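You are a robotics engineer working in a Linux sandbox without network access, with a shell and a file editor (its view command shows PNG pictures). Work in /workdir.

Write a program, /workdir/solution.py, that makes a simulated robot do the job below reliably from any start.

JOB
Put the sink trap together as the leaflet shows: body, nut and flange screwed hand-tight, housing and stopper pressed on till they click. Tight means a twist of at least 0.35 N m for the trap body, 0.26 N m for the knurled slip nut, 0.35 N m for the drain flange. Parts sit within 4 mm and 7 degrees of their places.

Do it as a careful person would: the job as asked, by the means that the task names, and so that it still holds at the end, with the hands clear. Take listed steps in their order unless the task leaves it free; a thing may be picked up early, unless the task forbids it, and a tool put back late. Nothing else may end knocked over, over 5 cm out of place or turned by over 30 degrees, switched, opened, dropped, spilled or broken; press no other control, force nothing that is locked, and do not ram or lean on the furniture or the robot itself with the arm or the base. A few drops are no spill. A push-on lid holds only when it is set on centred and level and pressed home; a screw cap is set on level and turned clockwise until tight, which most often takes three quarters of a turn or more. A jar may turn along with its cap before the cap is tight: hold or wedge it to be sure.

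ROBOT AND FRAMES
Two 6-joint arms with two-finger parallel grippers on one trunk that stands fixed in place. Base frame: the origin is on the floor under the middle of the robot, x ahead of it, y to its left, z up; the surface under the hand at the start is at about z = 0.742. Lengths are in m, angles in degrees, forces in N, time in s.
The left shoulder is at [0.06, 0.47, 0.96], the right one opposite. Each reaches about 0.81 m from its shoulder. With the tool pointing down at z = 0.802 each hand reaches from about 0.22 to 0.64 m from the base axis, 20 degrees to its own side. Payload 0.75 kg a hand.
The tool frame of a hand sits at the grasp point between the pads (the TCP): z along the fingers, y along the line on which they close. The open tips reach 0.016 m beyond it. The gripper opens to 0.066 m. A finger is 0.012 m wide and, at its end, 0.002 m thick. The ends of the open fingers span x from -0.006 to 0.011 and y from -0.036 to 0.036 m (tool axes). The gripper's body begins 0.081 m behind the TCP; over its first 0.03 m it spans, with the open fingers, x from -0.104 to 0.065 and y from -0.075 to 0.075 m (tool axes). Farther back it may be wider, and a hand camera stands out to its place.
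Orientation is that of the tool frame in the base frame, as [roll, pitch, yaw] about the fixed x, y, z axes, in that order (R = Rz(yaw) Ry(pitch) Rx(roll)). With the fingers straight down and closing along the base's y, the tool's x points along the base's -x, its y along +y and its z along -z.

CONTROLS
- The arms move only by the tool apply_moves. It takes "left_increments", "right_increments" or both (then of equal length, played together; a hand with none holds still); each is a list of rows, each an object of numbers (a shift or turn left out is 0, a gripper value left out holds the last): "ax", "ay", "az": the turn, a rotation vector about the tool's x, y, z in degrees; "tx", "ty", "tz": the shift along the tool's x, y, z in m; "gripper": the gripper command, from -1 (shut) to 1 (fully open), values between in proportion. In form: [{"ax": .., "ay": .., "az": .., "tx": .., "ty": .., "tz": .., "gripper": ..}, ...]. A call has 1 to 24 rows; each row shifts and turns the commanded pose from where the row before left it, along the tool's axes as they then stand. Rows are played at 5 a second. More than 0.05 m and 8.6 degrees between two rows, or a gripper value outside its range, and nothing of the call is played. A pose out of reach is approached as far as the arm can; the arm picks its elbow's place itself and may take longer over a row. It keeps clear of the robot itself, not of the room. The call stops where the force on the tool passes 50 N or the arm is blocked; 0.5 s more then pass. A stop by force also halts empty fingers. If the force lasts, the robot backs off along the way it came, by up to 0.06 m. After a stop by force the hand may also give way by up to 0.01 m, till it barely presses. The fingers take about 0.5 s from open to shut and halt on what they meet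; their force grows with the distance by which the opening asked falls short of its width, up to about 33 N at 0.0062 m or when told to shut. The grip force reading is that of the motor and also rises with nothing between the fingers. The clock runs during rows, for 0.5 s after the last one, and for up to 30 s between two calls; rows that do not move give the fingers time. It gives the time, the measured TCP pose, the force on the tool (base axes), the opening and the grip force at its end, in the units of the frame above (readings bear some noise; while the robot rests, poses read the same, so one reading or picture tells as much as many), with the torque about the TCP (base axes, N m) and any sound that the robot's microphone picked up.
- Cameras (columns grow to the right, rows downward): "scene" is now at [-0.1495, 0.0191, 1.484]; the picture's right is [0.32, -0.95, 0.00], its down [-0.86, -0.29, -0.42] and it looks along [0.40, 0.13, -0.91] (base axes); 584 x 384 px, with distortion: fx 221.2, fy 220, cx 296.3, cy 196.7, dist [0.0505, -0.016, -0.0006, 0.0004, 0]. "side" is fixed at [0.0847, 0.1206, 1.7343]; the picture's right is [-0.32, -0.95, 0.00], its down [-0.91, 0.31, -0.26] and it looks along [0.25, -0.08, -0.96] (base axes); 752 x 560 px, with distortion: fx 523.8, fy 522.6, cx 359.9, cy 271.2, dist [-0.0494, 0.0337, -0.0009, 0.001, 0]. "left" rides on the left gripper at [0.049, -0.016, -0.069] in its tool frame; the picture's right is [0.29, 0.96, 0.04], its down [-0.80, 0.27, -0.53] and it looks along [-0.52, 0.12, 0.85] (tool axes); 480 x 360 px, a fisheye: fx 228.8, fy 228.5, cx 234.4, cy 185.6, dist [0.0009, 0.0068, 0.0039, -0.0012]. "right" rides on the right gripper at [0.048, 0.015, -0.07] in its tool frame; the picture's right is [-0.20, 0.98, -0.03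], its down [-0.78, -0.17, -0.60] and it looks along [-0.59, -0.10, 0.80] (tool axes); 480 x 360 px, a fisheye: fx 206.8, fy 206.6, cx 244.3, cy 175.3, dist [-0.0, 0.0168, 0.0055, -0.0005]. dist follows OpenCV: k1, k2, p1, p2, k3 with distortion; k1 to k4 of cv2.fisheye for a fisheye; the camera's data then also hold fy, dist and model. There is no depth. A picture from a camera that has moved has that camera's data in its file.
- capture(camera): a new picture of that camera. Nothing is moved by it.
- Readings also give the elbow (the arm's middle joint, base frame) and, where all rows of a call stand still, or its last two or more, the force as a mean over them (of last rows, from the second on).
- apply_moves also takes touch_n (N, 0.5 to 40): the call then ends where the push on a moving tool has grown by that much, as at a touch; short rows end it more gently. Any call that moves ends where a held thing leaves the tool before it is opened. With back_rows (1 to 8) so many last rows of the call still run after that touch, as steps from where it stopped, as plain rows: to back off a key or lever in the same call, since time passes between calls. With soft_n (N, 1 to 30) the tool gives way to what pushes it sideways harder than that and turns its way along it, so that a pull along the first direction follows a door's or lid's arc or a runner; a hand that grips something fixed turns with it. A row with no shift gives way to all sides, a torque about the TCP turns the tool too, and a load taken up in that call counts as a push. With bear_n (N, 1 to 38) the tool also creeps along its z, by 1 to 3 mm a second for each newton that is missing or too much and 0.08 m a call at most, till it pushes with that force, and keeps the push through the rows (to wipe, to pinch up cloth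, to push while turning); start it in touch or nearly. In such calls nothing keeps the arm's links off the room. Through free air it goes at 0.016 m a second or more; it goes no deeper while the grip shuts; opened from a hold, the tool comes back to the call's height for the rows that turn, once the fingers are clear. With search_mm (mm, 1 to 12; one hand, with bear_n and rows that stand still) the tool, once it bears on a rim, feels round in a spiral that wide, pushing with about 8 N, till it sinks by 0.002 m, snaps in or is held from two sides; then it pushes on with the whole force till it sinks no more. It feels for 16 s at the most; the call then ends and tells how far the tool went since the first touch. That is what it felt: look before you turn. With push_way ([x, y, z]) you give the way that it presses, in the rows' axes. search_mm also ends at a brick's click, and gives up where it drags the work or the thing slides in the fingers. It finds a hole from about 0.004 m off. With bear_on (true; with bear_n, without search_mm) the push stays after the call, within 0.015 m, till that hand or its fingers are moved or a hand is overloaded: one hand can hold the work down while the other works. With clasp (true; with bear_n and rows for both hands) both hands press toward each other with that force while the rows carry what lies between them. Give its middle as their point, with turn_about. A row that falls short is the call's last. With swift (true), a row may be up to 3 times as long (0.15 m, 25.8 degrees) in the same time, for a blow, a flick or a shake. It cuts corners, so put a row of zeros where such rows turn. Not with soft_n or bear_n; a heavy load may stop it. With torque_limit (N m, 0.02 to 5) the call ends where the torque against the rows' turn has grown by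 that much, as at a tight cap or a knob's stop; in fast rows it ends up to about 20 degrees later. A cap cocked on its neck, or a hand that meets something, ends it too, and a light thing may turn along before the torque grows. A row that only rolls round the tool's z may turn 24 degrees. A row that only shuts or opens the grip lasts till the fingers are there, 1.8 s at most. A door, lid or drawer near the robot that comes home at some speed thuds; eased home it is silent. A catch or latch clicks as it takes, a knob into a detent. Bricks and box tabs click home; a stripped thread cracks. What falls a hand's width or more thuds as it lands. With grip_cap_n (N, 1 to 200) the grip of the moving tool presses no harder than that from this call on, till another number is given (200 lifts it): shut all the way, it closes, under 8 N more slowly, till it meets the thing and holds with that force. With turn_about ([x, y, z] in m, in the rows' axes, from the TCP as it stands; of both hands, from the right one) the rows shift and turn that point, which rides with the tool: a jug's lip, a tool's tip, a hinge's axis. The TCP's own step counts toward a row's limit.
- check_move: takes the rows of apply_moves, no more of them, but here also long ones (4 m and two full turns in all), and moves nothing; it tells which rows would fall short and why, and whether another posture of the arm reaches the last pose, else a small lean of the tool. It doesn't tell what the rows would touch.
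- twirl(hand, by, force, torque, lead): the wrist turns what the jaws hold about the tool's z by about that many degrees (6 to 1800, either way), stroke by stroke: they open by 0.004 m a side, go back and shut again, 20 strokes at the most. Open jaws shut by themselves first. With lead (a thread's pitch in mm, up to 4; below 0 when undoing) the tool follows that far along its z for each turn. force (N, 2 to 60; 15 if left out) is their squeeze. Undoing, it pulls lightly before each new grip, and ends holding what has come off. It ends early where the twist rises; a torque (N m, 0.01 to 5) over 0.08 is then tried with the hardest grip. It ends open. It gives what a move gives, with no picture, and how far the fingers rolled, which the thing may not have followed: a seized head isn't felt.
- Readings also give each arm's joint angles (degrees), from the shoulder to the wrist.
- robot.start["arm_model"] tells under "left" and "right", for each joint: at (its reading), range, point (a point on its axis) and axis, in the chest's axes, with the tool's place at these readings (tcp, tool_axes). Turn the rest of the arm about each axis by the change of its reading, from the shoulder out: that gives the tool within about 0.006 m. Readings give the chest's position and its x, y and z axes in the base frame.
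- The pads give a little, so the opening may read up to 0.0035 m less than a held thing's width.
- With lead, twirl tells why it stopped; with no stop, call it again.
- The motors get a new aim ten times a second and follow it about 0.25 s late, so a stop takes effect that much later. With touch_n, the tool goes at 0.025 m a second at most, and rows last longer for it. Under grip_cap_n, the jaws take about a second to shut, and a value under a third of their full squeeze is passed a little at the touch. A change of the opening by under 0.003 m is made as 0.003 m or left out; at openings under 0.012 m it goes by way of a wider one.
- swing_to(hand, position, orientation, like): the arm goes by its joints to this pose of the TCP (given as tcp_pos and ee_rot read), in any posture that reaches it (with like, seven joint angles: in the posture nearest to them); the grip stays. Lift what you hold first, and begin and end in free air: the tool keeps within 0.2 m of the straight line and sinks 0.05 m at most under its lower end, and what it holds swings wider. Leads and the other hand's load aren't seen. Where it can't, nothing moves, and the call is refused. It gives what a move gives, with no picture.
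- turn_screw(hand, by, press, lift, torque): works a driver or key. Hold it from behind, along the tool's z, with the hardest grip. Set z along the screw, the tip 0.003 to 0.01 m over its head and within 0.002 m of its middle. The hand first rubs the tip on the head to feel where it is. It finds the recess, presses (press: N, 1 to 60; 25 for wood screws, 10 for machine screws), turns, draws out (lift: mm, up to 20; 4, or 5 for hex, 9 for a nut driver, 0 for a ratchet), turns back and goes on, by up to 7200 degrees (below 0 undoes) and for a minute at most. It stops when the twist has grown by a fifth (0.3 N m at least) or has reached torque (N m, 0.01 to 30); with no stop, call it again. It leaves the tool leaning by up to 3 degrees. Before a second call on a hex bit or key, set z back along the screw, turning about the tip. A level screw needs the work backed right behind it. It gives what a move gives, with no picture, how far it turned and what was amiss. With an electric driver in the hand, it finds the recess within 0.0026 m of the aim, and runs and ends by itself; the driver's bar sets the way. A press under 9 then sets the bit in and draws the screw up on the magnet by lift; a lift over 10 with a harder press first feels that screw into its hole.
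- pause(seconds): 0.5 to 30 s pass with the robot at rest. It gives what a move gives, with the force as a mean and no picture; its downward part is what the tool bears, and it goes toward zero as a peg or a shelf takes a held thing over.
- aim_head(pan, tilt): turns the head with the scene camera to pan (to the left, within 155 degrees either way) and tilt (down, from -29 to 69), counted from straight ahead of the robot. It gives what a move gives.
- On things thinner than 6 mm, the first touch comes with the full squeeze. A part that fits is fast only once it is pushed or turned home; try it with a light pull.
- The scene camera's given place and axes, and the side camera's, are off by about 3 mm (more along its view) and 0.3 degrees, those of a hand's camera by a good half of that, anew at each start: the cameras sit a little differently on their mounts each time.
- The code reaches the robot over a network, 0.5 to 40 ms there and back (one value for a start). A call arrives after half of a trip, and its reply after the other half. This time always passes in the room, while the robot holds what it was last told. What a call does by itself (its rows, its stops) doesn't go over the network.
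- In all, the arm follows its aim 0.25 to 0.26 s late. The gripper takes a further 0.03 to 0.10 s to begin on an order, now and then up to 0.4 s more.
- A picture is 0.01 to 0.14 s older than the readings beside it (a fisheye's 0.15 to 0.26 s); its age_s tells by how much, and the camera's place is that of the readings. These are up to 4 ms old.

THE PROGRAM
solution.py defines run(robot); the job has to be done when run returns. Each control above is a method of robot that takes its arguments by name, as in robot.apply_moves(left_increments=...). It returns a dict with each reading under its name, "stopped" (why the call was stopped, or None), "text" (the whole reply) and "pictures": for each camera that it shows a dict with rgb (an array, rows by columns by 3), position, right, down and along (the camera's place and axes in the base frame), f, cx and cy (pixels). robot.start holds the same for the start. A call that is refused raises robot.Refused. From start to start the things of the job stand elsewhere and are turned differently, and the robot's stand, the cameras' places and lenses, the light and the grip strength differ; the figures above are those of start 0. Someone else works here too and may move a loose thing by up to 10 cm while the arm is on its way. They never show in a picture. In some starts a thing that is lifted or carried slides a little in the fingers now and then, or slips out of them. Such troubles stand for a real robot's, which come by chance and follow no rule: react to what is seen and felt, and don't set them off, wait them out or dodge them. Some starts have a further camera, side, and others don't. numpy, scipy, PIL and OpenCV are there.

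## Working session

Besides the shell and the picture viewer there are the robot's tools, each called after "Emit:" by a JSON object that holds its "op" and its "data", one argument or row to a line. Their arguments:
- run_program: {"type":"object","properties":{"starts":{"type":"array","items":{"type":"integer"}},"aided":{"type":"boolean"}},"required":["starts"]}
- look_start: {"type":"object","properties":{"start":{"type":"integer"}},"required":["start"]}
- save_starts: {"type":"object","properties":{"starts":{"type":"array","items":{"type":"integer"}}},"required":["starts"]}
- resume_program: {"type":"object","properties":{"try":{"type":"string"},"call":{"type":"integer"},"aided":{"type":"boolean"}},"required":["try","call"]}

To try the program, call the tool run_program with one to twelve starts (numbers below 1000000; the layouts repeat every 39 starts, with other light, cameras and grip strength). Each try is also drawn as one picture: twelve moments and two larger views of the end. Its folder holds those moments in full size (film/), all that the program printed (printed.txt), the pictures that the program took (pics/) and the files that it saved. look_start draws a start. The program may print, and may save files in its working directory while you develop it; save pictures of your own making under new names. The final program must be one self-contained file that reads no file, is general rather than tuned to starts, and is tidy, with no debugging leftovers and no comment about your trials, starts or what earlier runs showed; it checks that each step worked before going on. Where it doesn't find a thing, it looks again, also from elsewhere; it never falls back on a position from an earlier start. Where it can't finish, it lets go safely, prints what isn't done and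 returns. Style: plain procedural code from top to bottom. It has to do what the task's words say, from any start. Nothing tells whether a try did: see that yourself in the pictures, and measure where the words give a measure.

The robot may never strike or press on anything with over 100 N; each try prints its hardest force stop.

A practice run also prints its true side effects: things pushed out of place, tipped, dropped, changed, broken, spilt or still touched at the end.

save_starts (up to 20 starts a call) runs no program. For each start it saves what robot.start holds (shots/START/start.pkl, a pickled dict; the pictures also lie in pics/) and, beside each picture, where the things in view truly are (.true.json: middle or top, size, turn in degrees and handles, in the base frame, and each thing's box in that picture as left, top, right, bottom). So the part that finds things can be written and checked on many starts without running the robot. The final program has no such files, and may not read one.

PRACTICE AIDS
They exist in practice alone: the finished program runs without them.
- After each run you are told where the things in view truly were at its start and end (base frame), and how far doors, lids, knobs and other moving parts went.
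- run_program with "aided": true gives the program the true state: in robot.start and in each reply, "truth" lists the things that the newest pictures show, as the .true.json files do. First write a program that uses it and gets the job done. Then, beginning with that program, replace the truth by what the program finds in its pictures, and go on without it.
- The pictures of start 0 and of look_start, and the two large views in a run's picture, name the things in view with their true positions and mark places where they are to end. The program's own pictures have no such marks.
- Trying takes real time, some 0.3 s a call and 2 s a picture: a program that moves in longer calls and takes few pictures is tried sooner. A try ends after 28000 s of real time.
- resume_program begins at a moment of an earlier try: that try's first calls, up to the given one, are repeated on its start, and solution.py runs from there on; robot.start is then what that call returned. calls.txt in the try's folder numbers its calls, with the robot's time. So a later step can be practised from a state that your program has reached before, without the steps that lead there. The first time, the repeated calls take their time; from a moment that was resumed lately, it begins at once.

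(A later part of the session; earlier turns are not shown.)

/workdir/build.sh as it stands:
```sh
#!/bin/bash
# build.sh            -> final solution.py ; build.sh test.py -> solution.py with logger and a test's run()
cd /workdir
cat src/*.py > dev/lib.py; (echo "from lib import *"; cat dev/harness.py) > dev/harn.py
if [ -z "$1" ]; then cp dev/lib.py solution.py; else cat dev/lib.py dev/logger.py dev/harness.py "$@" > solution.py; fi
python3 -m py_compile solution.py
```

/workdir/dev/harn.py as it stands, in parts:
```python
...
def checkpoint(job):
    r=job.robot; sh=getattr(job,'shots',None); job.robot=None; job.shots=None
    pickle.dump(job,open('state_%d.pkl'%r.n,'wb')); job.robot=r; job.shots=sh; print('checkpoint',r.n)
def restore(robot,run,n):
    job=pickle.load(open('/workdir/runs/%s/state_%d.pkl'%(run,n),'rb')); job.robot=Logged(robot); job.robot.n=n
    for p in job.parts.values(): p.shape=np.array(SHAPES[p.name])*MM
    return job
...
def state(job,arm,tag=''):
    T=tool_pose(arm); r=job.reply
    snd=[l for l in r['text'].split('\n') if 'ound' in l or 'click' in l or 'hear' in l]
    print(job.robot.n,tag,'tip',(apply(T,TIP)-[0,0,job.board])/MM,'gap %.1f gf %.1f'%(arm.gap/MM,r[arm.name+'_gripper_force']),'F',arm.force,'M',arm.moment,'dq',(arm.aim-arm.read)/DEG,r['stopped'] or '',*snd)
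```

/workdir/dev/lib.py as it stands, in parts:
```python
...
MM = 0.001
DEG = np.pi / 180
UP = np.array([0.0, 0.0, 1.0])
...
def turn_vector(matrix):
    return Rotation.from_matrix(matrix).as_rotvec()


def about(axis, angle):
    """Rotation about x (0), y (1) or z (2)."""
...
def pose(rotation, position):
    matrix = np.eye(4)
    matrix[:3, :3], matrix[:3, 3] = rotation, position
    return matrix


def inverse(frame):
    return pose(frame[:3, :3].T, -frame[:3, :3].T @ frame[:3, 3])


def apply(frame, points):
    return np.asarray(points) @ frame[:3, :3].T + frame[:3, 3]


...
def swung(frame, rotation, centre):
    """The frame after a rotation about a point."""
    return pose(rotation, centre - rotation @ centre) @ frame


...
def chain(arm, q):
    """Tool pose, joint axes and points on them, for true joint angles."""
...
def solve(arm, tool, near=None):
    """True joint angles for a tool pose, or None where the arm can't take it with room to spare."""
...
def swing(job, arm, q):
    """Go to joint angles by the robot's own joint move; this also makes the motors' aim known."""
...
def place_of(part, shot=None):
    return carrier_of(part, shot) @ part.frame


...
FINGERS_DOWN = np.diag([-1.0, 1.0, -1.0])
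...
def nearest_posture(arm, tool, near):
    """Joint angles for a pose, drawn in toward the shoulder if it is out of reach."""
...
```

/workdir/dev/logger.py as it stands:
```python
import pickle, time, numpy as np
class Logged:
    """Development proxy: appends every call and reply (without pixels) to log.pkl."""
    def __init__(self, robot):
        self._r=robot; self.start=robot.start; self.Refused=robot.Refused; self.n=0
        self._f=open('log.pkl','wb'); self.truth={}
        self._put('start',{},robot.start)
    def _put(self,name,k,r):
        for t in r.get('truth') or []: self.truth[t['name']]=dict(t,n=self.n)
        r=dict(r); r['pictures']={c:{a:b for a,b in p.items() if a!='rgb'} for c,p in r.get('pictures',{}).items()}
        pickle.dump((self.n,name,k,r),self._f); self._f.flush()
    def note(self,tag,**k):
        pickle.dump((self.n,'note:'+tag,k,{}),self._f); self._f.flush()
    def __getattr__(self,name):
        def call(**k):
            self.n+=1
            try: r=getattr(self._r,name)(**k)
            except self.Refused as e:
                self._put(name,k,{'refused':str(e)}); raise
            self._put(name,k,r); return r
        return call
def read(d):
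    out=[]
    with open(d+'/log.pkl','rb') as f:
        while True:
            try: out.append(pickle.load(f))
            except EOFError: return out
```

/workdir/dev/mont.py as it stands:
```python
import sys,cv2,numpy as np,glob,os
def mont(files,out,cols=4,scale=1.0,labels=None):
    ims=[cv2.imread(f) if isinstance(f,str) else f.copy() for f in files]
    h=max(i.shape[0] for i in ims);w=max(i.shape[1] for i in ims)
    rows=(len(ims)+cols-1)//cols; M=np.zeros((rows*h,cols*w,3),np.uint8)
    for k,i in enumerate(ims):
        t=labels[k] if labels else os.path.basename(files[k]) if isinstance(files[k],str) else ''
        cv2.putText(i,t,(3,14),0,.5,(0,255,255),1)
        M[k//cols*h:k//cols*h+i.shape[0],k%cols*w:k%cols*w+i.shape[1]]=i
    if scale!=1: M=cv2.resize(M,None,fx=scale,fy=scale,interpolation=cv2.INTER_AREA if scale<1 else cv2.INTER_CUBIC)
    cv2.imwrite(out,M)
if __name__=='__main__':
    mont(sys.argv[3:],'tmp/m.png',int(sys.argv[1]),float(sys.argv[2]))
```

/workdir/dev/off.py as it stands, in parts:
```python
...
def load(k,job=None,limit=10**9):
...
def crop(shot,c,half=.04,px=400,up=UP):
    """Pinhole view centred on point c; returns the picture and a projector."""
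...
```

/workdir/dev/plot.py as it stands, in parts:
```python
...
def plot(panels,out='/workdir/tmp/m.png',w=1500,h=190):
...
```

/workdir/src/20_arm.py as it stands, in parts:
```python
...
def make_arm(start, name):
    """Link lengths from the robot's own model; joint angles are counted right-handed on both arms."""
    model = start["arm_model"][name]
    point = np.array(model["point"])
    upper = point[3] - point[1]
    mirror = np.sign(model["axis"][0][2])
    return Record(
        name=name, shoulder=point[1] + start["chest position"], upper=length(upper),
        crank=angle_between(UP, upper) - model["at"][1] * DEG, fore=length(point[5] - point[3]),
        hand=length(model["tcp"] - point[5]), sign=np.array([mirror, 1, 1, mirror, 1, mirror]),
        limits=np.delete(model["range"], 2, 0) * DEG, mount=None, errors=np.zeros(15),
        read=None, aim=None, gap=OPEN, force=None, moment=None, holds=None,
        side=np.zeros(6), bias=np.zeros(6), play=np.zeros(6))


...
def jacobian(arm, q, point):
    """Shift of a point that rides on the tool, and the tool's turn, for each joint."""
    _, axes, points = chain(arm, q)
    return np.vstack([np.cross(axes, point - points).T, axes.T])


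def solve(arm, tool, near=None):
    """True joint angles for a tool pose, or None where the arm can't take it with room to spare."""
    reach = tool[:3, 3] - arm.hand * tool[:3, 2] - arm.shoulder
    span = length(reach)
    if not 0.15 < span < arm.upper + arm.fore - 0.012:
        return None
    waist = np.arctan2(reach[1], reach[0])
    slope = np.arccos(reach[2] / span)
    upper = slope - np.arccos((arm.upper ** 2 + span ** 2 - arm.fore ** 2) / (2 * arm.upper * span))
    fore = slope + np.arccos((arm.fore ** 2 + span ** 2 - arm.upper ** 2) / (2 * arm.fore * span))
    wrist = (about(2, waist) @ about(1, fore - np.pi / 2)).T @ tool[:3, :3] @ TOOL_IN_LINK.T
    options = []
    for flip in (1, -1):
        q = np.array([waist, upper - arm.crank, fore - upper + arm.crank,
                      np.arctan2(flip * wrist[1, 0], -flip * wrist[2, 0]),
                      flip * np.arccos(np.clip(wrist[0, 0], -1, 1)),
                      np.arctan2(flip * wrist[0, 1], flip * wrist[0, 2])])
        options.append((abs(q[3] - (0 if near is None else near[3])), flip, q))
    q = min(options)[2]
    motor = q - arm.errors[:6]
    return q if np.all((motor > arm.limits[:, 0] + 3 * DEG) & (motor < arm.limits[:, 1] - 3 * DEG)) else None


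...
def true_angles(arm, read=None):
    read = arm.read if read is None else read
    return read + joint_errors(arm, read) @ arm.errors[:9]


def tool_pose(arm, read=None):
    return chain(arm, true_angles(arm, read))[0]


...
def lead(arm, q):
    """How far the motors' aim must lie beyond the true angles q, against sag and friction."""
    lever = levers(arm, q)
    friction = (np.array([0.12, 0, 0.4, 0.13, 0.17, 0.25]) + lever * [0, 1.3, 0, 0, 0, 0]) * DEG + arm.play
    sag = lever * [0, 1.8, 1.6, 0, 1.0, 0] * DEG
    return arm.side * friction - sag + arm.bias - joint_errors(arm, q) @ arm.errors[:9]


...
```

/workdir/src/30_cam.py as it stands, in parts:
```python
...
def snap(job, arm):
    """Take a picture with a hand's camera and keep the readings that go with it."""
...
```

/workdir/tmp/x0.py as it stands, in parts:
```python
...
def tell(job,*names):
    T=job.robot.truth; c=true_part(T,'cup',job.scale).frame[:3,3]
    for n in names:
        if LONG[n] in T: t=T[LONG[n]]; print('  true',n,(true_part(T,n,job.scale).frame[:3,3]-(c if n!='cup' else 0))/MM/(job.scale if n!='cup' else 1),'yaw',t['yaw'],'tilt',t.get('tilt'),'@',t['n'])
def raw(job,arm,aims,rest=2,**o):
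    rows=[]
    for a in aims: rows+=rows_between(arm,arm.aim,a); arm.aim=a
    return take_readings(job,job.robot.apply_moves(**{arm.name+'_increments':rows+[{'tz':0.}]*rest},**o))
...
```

View /workdir/runs/017_start2/film.png

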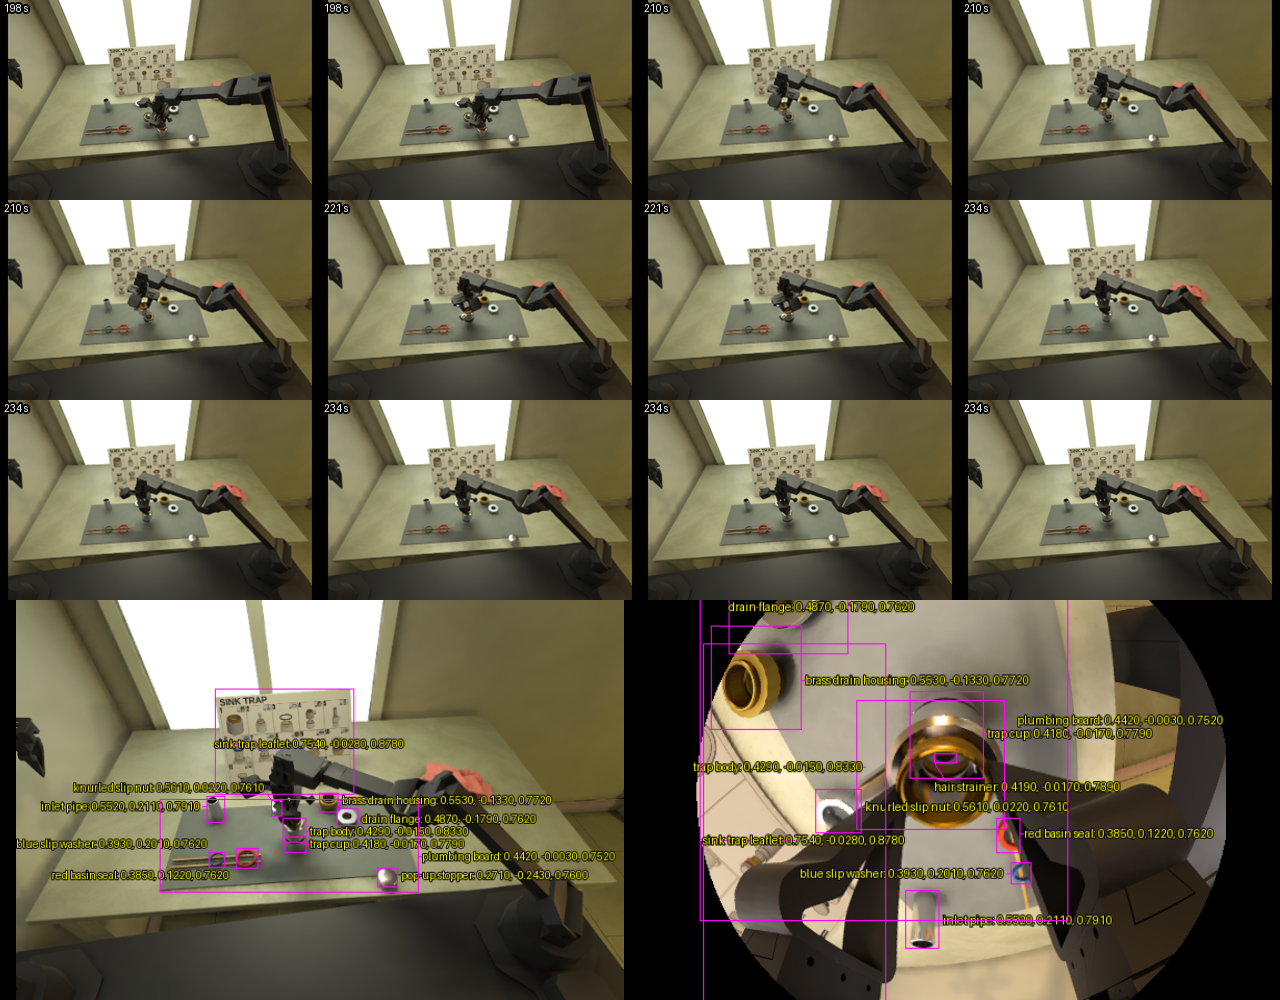

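```bash
cd /workdir && sed -i 's/arm.upper + arm.fore - 0.012/arm.upper + arm.fore - 0.006/; s/mount=None, errors/mount=None, lens=None, errors/' src/20_arm.py && cat > tmp/e11.py <<'EOF'
def twist(job,arm,T,base,a0,deg,step,f):
    q=true_angles(arm)
    for k in range(1,int(abs(deg/step))+1):
        q=nearest_posture(arm,swung(T,about(2,-(a0+step*k)*DEG),base[:3,3]),q); J=jacobian(arm,q,base[:3,3]); arm.side=np.array([0,1,0,0,0,np.sign(step)])
        raw(job,arm,[q+lead(arm,q)-J[2]*f/K],1); state(job,arm,'roll %.0f'%(arm.read[5]/DEG))
        if abs(arm.moment[2])>.6: return True
def run(robot):
    job=restore(robot,'017_start2',196); L,R=job.arms
    raw(job,R,[],1); snap(job,R); tell(job,'cup','body','gasket')
    T=tool_pose(R); base=place_of(R.holds); print(R.holds.frame)
    for k,f in enumerate((8,14,20,20,26)):
        twist(job,R,T,base,60*k,60,20,f); snap(job,R); tell(job,'cup','body','gasket')
    checkpoint(job)
EOF
./build.sh tmp/x0.py tmp/e11.py
```

```text
(no output)
```

Emit:
{"op": "resume_program", "data": {
  "try": "017_start2",
  "call": 196,
  "aided": true
}}

```text
start 2: the program ran to its end; ended at 249 s after 22 calls; force stops 0; side effects: trap body is still touched; picture: runs/018_start2/film.png
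truly, at the start (base frame, m): trap cup middle [0.419, -0.024, 0.779], turned -100.0 degrees; hair strainer middle [0.484, -0.032, 0.781], turned 93.0 degrees; black gasket middle [0.4, 0.291, 0.76], turned -69.0 degrees; inlet pipe middle [0.552, 0.211, 0.791], turned -22.0 degrees; blue slip washer middle [0.393, 0.201, 0.762], turned 109.0 degrees; red basin seal middle [0.385, 0.122, 0.762], turned -94.0 degrees; trap body middle [0.345, -0.085, 0.781], turned -104.0 degrees; knurled slip nut middle [0.561, 0.022, 0.761], turned 38.0 degrees; brass drain housing middle [0.553, -0.133, 0.772], turned 160.0 degrees; drain flange middle [0.487, -0.179, 0.762], turned -21.0 degrees; pop-up stopper middle [0.271, -0.243, 0.76], turned -157.0 degrees; plumbing board middle [0.442, -0.003, 0.752], turned -94.0 degrees; sink trap leaflet middle [0.754, -0.028, 0.878], turned -91.0 degrees
truly, at the end (base frame, m): trap cup middle [0.409, -0.015, 0.779], turned 124.0 degrees; hair strainer middle [0.41, -0.015, 0.789], turned -44.0 degrees; black gasket middle [0.41, -0.015, 0.8], turned 34.0 degrees; inlet pipe middle [0.552, 0.211, 0.791], turned -22.0 degrees; blue slip washer middle [0.393, 0.201, 0.762], turned 109.0 degrees; red basin seal middle [0.385, 0.122, 0.762], turned -94.0 degrees; trap body middle [0.399, -0.018, 0.832], turned 102.0 degrees; knurled slip nut middle [0.561, 0.022, 0.761], turned 38.0 degrees; brass drain housing middle [0.553, -0.133, 0.772], turned 160.0 degrees; drain flange middle [0.487, -0.179, 0.762], turned -21.0 degrees; pop-up stopper middle [0.271, -0.243, 0.76], turned -157.0 degrees; plumbing board middle [0.442, -0.003, 0.752], turned -94.0 degrees; sink trap leaflet middle [0.754, -0.028, 0.878], turned -91.0 degrees
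lt 0 @ 202
  true gasket [  0.00   0.00  45.35] yaw -86.0 tilt 0 @ 202
203 roll -75 tip [420.61 -22.13  98.95] gap 40.0 gf 31.0 F [-0.60 -0.70 15.00] M [ 0.16 -0.08  0.31] dq [-0.42  0.58  1.47  0.05 -0.45  2.10] 
204 roll -55 tip [420.30 -22.56  98.77] gap 40.0 gf 30.2 F [-1.10 -0.80 16.10] M [ 0.08 -0.04  0.28] dq [-0.35  0.45  1.68 -0.09 -0.66  2.23] 
205 roll -35 tip [419.94 -22.64  98.67] gap 40.0 gf 30.1 F [-1.50  0.00 15.90] M [ 0.09  0.04  0.28] dq [-0.38  0.22  2.10 -0.01 -1.00  2.40] 
  true cup [416.00 -21.00 751.57] yaw -179.0 tilt 0 @ 206
  true body [-0.50 -0.22 48.24] yaw -78.0 tilt 0 @ 206
  true gasket [  0.00   0.00  45.35] yaw -146.0 tilt 0 @ 206
207 roll -16 tip [418.63 -22.98  98.38] gap 40.0 gf 30.3 F [-3.00 -3.80 22.60] M [ 0.11  0.03  0.35] dq [-0.44  1.40  2.17  0.01 -0.90  2.88] 
208 roll 6 tip [418.38 -22.95  97.89] gap 40.0 gf 31.1 F [-4.00 -3.40 21.30] M [ 0.13  0.08  0.03] dq [-0.38  1.34  2.19 -0.07 -0.90  0.75] 
209 roll 25 tip [417.51 -22.04  97.49] gap 40.0 gf 29.9 F [-2.30 -1.30 21.70] M [ 0.24 -0.01  0.30] dq [-0.46  1.35  2.10 -0.14 -0.77  2.31] 
  true cup [414.00 -21.00 751.57] yaw 158.0 tilt 0 @ 210
  true body [-0.19 -0.00 48.24] yaw -138.0 tilt 0 @ 210
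  true gasket [  0.00   0.00  45.35] yaw 154.0 tilt 0 @ 210
211 roll 45 tip [417.27 -21.43  96.80] gap 40.0 gf 30.6 F [-1.80 -1.90 21.70] M [ 0.39  0.09  0.17] dq [-0.44  1.44  1.80 -0.26 -0.46  1.61] 
212 roll 65 tip [413.53 -17.93  96.80] gap 40.0 gf 30.2 F [  1.30   4.40  24.80] M [ 0.22 -0.05  0.27] dq [-0.86  1.44  1.80 -0.43 -0.40  2.16] 
213 roll 84 tip [412.69 -14.69  96.80] gap 40.0 gf 30.7 F [-1.70 -0.70 18.90] M [ 0.46 -0.17  0.36] dq [-1.11  1.17  2.34 -0.46 -0.38  2.53] 
  true cup [409.00 -15.00 751.57] yaw 126.0 tilt 0 @ 214
  true body [  0.31   0.22  48.24] yaw 162.0 tilt 0 @ 214
  true gasket [  0.00   0.00  45.35] yaw 94.0 tilt 0 @ 214
215 roll 106 tip [413.21 -14.83  96.58] gap 40.0 gf 30.6 F [  5.60  10.70  31.90] M [ 0.26 -0.11  0.09] dq [-1.07  2.66  1.86 -0.44  0.43  0.70] 
216 roll 126 tip [413.55 -14.54  96.46] gap 40.0 gf 30.0 F [  1.00   3.30  26.40] M [ 0.44 -0.36  0.07] dq [-1.06  2.31  2.50 -0.47 -0.06  0.69] 
217 roll 144 tip [413.99 -15.18  96.25] gap 39.9 gf 30.1 F [  0.10   3.10  27.40] M [ 0.47 -0.22  0.34] dq [-1.01  2.49  2.12 -0.45  0.18  2.60] 
  true cup [409.00 -15.00 751.57] yaw 124.0 tilt 0 @ 218
  true body [ 0.50 -0.72 48.24] yaw 102.0 tilt 0 @ 218
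  true gasket [  0.95   0.00  44.41] yaw 34.0 tilt 0 @ 218
checkpoint 218
```

```bash
cd /workdir && head -16 runs/018_start2/printed.txt | cut -c1-200; ls runs/018_start2/pics; cd dev && cat > ../tmp/v1.py <<'EOF'
from off import *
job=pickle.load(open('/workdir/runs/018_start2/state_218.pkl','rb')); job.truth={}
job,shots=load('18_2',job)
ims=[]
for s in shots:
    ims.append(crop(s,apply(place_of(job.parts['body'],s),UP*.01),.05,400,up=tool_pose(s.arm,s.reads['right'])[:3,0])[0])
mont(ims,'/workdir/tmp/m.png',3,1)
EOF
PYTHONPATH=. python3 ../tmp/v1.py
```

```text
  true cup [417.00 -24.00 751.57] yaw -101.0 tilt 1 @ 198
  true body [  1.95   0.83  52.03] yaw 41.0 tilt 1 @ 198
  true gasket [  0.00   0.95  47.25] yaw -44.0 tilt 4 @ 198
[[-0.37 -0.93 -0.01  0.00]
 [-0.93  0.37 -0.00  0.00]
 [ 0.00  0.00 -1.00  0.07]
 [ 0.00  0.00  0.00  1.00]]
199 roll -134 tip [421.33 -21.87  99.60] gap 40.0 gf 30.5 F [-4.90 -3.90  6.50] M [ 0.40 -0.14  0.08] dq [-0.25 -0.29  0.87 -0.22 -0.48  1.05] 
200 roll -113 tip [416.47 -18.63  99.34] gap 40.0 gf 31.1 F [-2.00  1.50  5.30] M [ 0.26 -0.04  0.13] dq [-0.84  0.02  0.20 -0.24  0.05  0.92] 
201 roll -94 tip [419.38 -20.25  99.15] gap 40.0 gf 30.5 F [-4.50 -2.70  6.40] M [ 0.37 -0.21  0.15] dq [-0.54 -0.34  0.87 -0.20 -0.28  1.49] 
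  true cup [414.00 -19.00 751.57] yaw -142.0 tilt 0 @ 202
  true body [ 0.47 -0.17 49.19] yaw -19.0 tilt 0 @ 202
  true gasket [  0.00   0.00  45.35] yaw -86.0 tilt 0 @ 202
203 roll -75 tip [420.61 -22.13  98.95] gap 40.0 gf 31.0 F [-0.60 -0.70 15.00] M [ 0.16 -0.08  0.31] dq [-0.42  0.58  1.47  0.05 -0.45  2.10] 
204 roll -55 tip [420.30 -22.56  98.77] gap 40.0 gf 30.2 F [-1.10 -0.80 16.10] M [ 0.08 -0.04  0.28] dq [-0.35  0.45  1.68 -0.09 -0.66  2.23] 
205 roll -35 tip [419.94 -22.64  98.67] gap 40.0 gf 30.1 F [-1.50  0.00 15.90] M [ 0.09  0.04  0.28] dq [-0.38  0.22  2.10 -0.01 -1.00  2.40] 
233_right.json
233_right.png
235_right.json
235_right.png
239_right.json
239_right.png
244_right.json
244_right.png
248_right.json
248_right.png
252_right.json
252_right.png
257_right.json
257_right.pngTraceback (most recent call last):
  File "/workdir/dev/../tmp/v1.py", line 1, in <module>
    from off import *
  File "/workdir/dev/off.py", line 4, in <module>
    from harn import *
  File "/workdir/dev/harn.py", line 1, in <module>
    from lib import *
  File "/workdir/dev/lib.py", line 4, in <module>
    import cv2
ModuleNotFoundError: No module named 'cv2'
```

View /workdir/tmp/m.png

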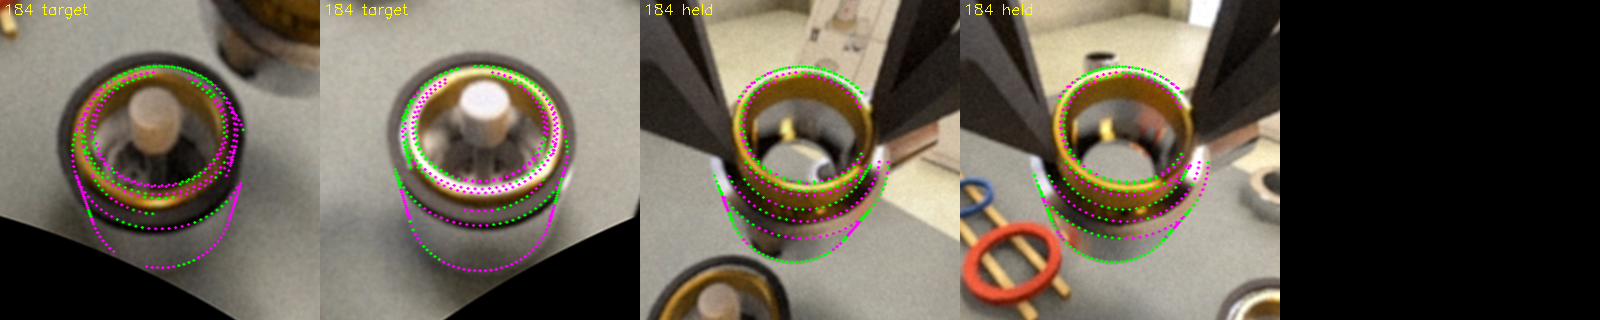

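```bash
cd /workdir && cat > tmp/e12.py <<'EOF'
def run(robot):
    job=restore(robot,'009_start2',88); L,R=job.arms
    raw(job,R,[],1)
    out=[]
    for place in ([.40,-.10,.88],):
        q=solve(R,pose(about(2,.8)@FINGERS_DOWN,place)); swing(job,R,q); a0=R.aim.copy()
        amp=np.array([.5,1.6,1.2,.8,.8,1.])*DEG
        for kick in (np.eye(6)[5]*2*DEG,np.zeros(6)):
            for u in np.r_[np.linspace(0,1,15),np.linspace(1,-1,29)[1:],np.linspace(-1,1,29)[1:],np.linspace(1,0,15)[1:]]:
                a=a0+amp*u; raw(job,R,[a-kick,a],0); out.append(np.r_[a,R.read,R.force])
    np.save('ramp.npy',out)
EOF
./build.sh tmp/x0.py tmp/e12.py; cat dev/plot.py; echo $PYTHONPATH
```

```text
import cv2,numpy as np
COL=[(0,0,220),(0,150,0),(220,0,0),(0,150,220),(180,0,180),(0,0,0),(150,150,0)]
def plot(panels,out='/workdir/tmp/m.png',w=1500,h=190):
    ims=[]
    for title,Y in panels:
        Y=np.array(Y,float).reshape(len(Y),-1); im=np.full((h,w,3),255,np.uint8); lo,hi=np.nanmin(Y),np.nanmax(Y)+1e-9
        X=lambda i:50+i*(w-60)/(len(Y)-1); V=lambda y:h-8-(y-lo)/(hi-lo)*(h-16)
        st=10**np.floor(np.log10((hi-lo)/2.5)); st*=5 if (hi-lo)/st>15 else 2 if (hi-lo)/st>7 else 1
        for g in np.arange(np.ceil(lo/st),hi/st)*st: cv2.line(im,(50,int(V(g))),(w,int(V(g))),(225,225,225)); cv2.putText(im,'%.3g'%g,(2,int(V(g))+4),0,.4,(0,0,0))
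        for j in range(Y.shape[1]):
            P=np.c_[X(np.arange(len(Y))),V(Y[:,j])].astype(np.int32); cv2.polylines(im,[P],False,COL[j],1,cv2.LINE_AA)
            for p in P: cv2.circle(im,p.tolist(),2,COL[j],-1)
        cv2.putText(im,title,(55,14),0,.5,(0,0,0)); im[-1]=0; ims.append(im)
    cv2.imwrite(out,np.vstack(ims))
```

Emit:
{"op": "resume_program", "data": {
  "try": "009_start2",
  "call": 88,
  "aided": true
}}

```text
start 2: the program ran to its end; ended at 244 s after 172 calls; force stops 0; side effects: none; picture: runs/019_start2/film.png
truly, at the start (base frame, m): trap cup middle [0.419, -0.024, 0.779], turned -100.0 degrees; hair strainer middle [0.484, -0.032, 0.781], turned 93.0 degrees; black gasket middle [0.4, 0.291, 0.76], turned -69.0 degrees; inlet pipe middle [0.552, 0.211, 0.791], turned -22.0 degrees; blue slip washer middle [0.393, 0.201, 0.762], turned 109.0 degrees; red basin seal middle [0.385, 0.122, 0.762], turned -94.0 degrees; trap body middle [0.345, -0.085, 0.781], turned -104.0 degrees; knurled slip nut middle [0.561, 0.022, 0.761], turned 38.0 degrees; brass drain housing middle [0.553, -0.133, 0.772], turned 160.0 degrees; drain flange middle [0.487, -0.179, 0.762], turned -21.0 degrees; pop-up stopper middle [0.271, -0.243, 0.76], turned -157.0 degrees; plumbing board middle [0.442, -0.003, 0.752], turned -94.0 degrees; sink trap leaflet middle [0.754, -0.028, 0.878], turned -91.0 degrees
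truly, at the end (base frame, m): trap cup middle [0.419, -0.024, 0.779], turned -100.0 degrees; hair strainer middle [0.484, -0.032, 0.781], turned 93.0 degrees; black gasket middle [0.4, 0.291, 0.76], turned -69.0 degrees; inlet pipe middle [0.552, 0.211, 0.791], turned -22.0 degrees; blue slip washer middle [0.393, 0.201, 0.762], turned 109.0 degrees; red basin seal middle [0.385, 0.122, 0.762], turned -94.0 degrees; trap body middle [0.345, -0.085, 0.781], turned -104.0 degrees; knurled slip nut middle [0.561, 0.022, 0.761], turned 38.0 degrees; brass drain housing middle [0.553, -0.133, 0.772], turned 160.0 degrees; drain flange middle [0.487, -0.179, 0.762], turned -21.0 degrees; pop-up stopper middle [0.271, -0.243, 0.76], turned -157.0 degrees; plumbing board middle [0.442, -0.003, 0.752], turned -94.0 degrees; sink trap leaflet middle [0.754, -0.028, 0.878], turned -91.0 degrees
```

```bash
cd /workdir && cat > py.sh <<'EOF'
#!/bin/bash
PYTHONPATH=/workdir/dev:$PYTHONPATH python3 "$@"
EOF
chmod +x py.sh; cat > tmp/p1.py <<'EOF'
from plot import *
D=np.load('/workdir/runs/019_start2/ramp.npy'); A=np.degrees(D[:,:6]); Q=np.degrees(D[:,6:12])
plot([('j%d aim(red) read(green) dq(blue)'%j,np.c_[A[:,j]-A[0,j],Q[:,j]-A[0,j],A[:,j]-Q[:,j]]) for j in range(6)]+[('F',D[:,12:])],h=170)
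EOF
./py.sh tmp/p1.py
```

```text
(no output)
```

View /workdir/tmp/m.png

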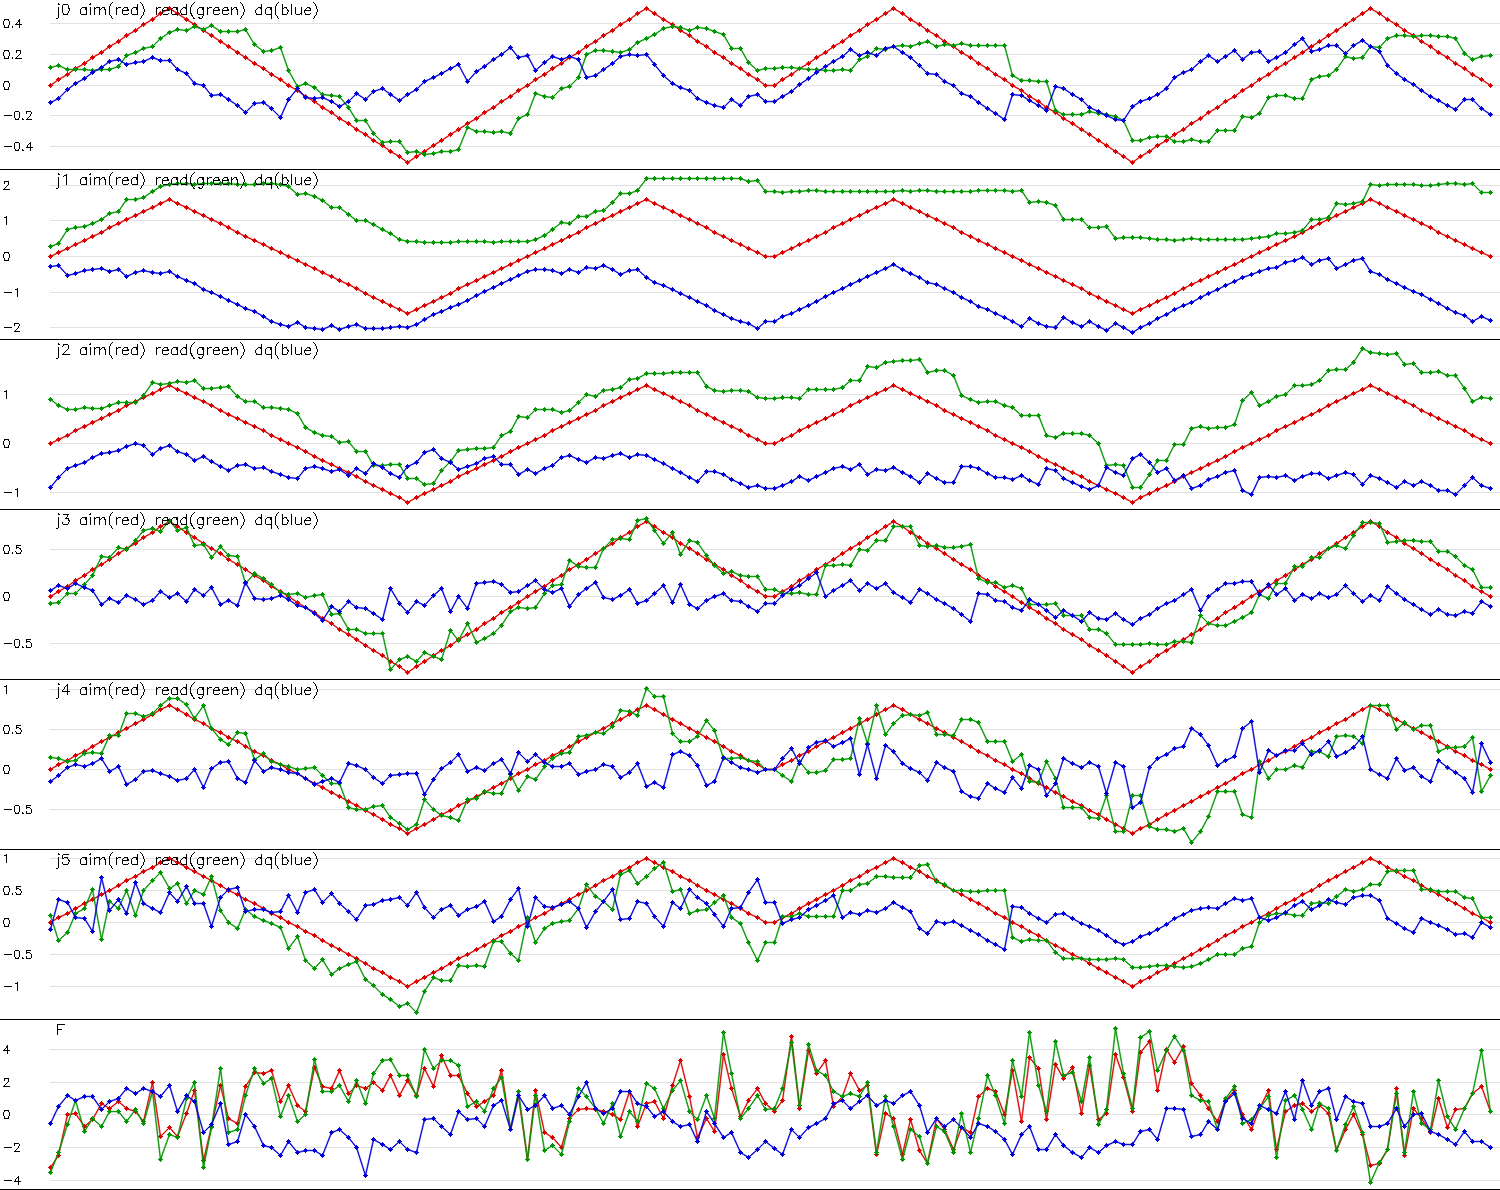

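```bash
cd /workdir && cat > tmp/p1.py <<'EOF'
from plot import *
from off import *
job=pickle.load(open('/workdir/runs/009_start2/state_88.pkl','rb')); R=job.arms[1]
D=np.load('/workdir/runs/019_start2/ramp.npy'); T0=inverse(chain(R,D[0,:6])[0])
def c(q):
    T=T0@chain(R,q)[0]; return np.r_[T[:3,3]/MM,turn_vector(T[:3,:3])/DEG]
A=np.array([c(d[:6]) for d in D]); Q=np.array([c(d[6:12]) for d in D]); Q-=(Q-A).mean(0)
plot([(n+' aim(red) read(green) diff(blue)',np.c_[A[:,j]*(j!=2),Q[:,j]*(j!=2),A[:,j]-Q[:,j]]) for j,n in enumerate('tx ty tz ax ay az'.split())],h=190)
EOF
./py.sh tmp/p1.py
```

```text
(no output)
```

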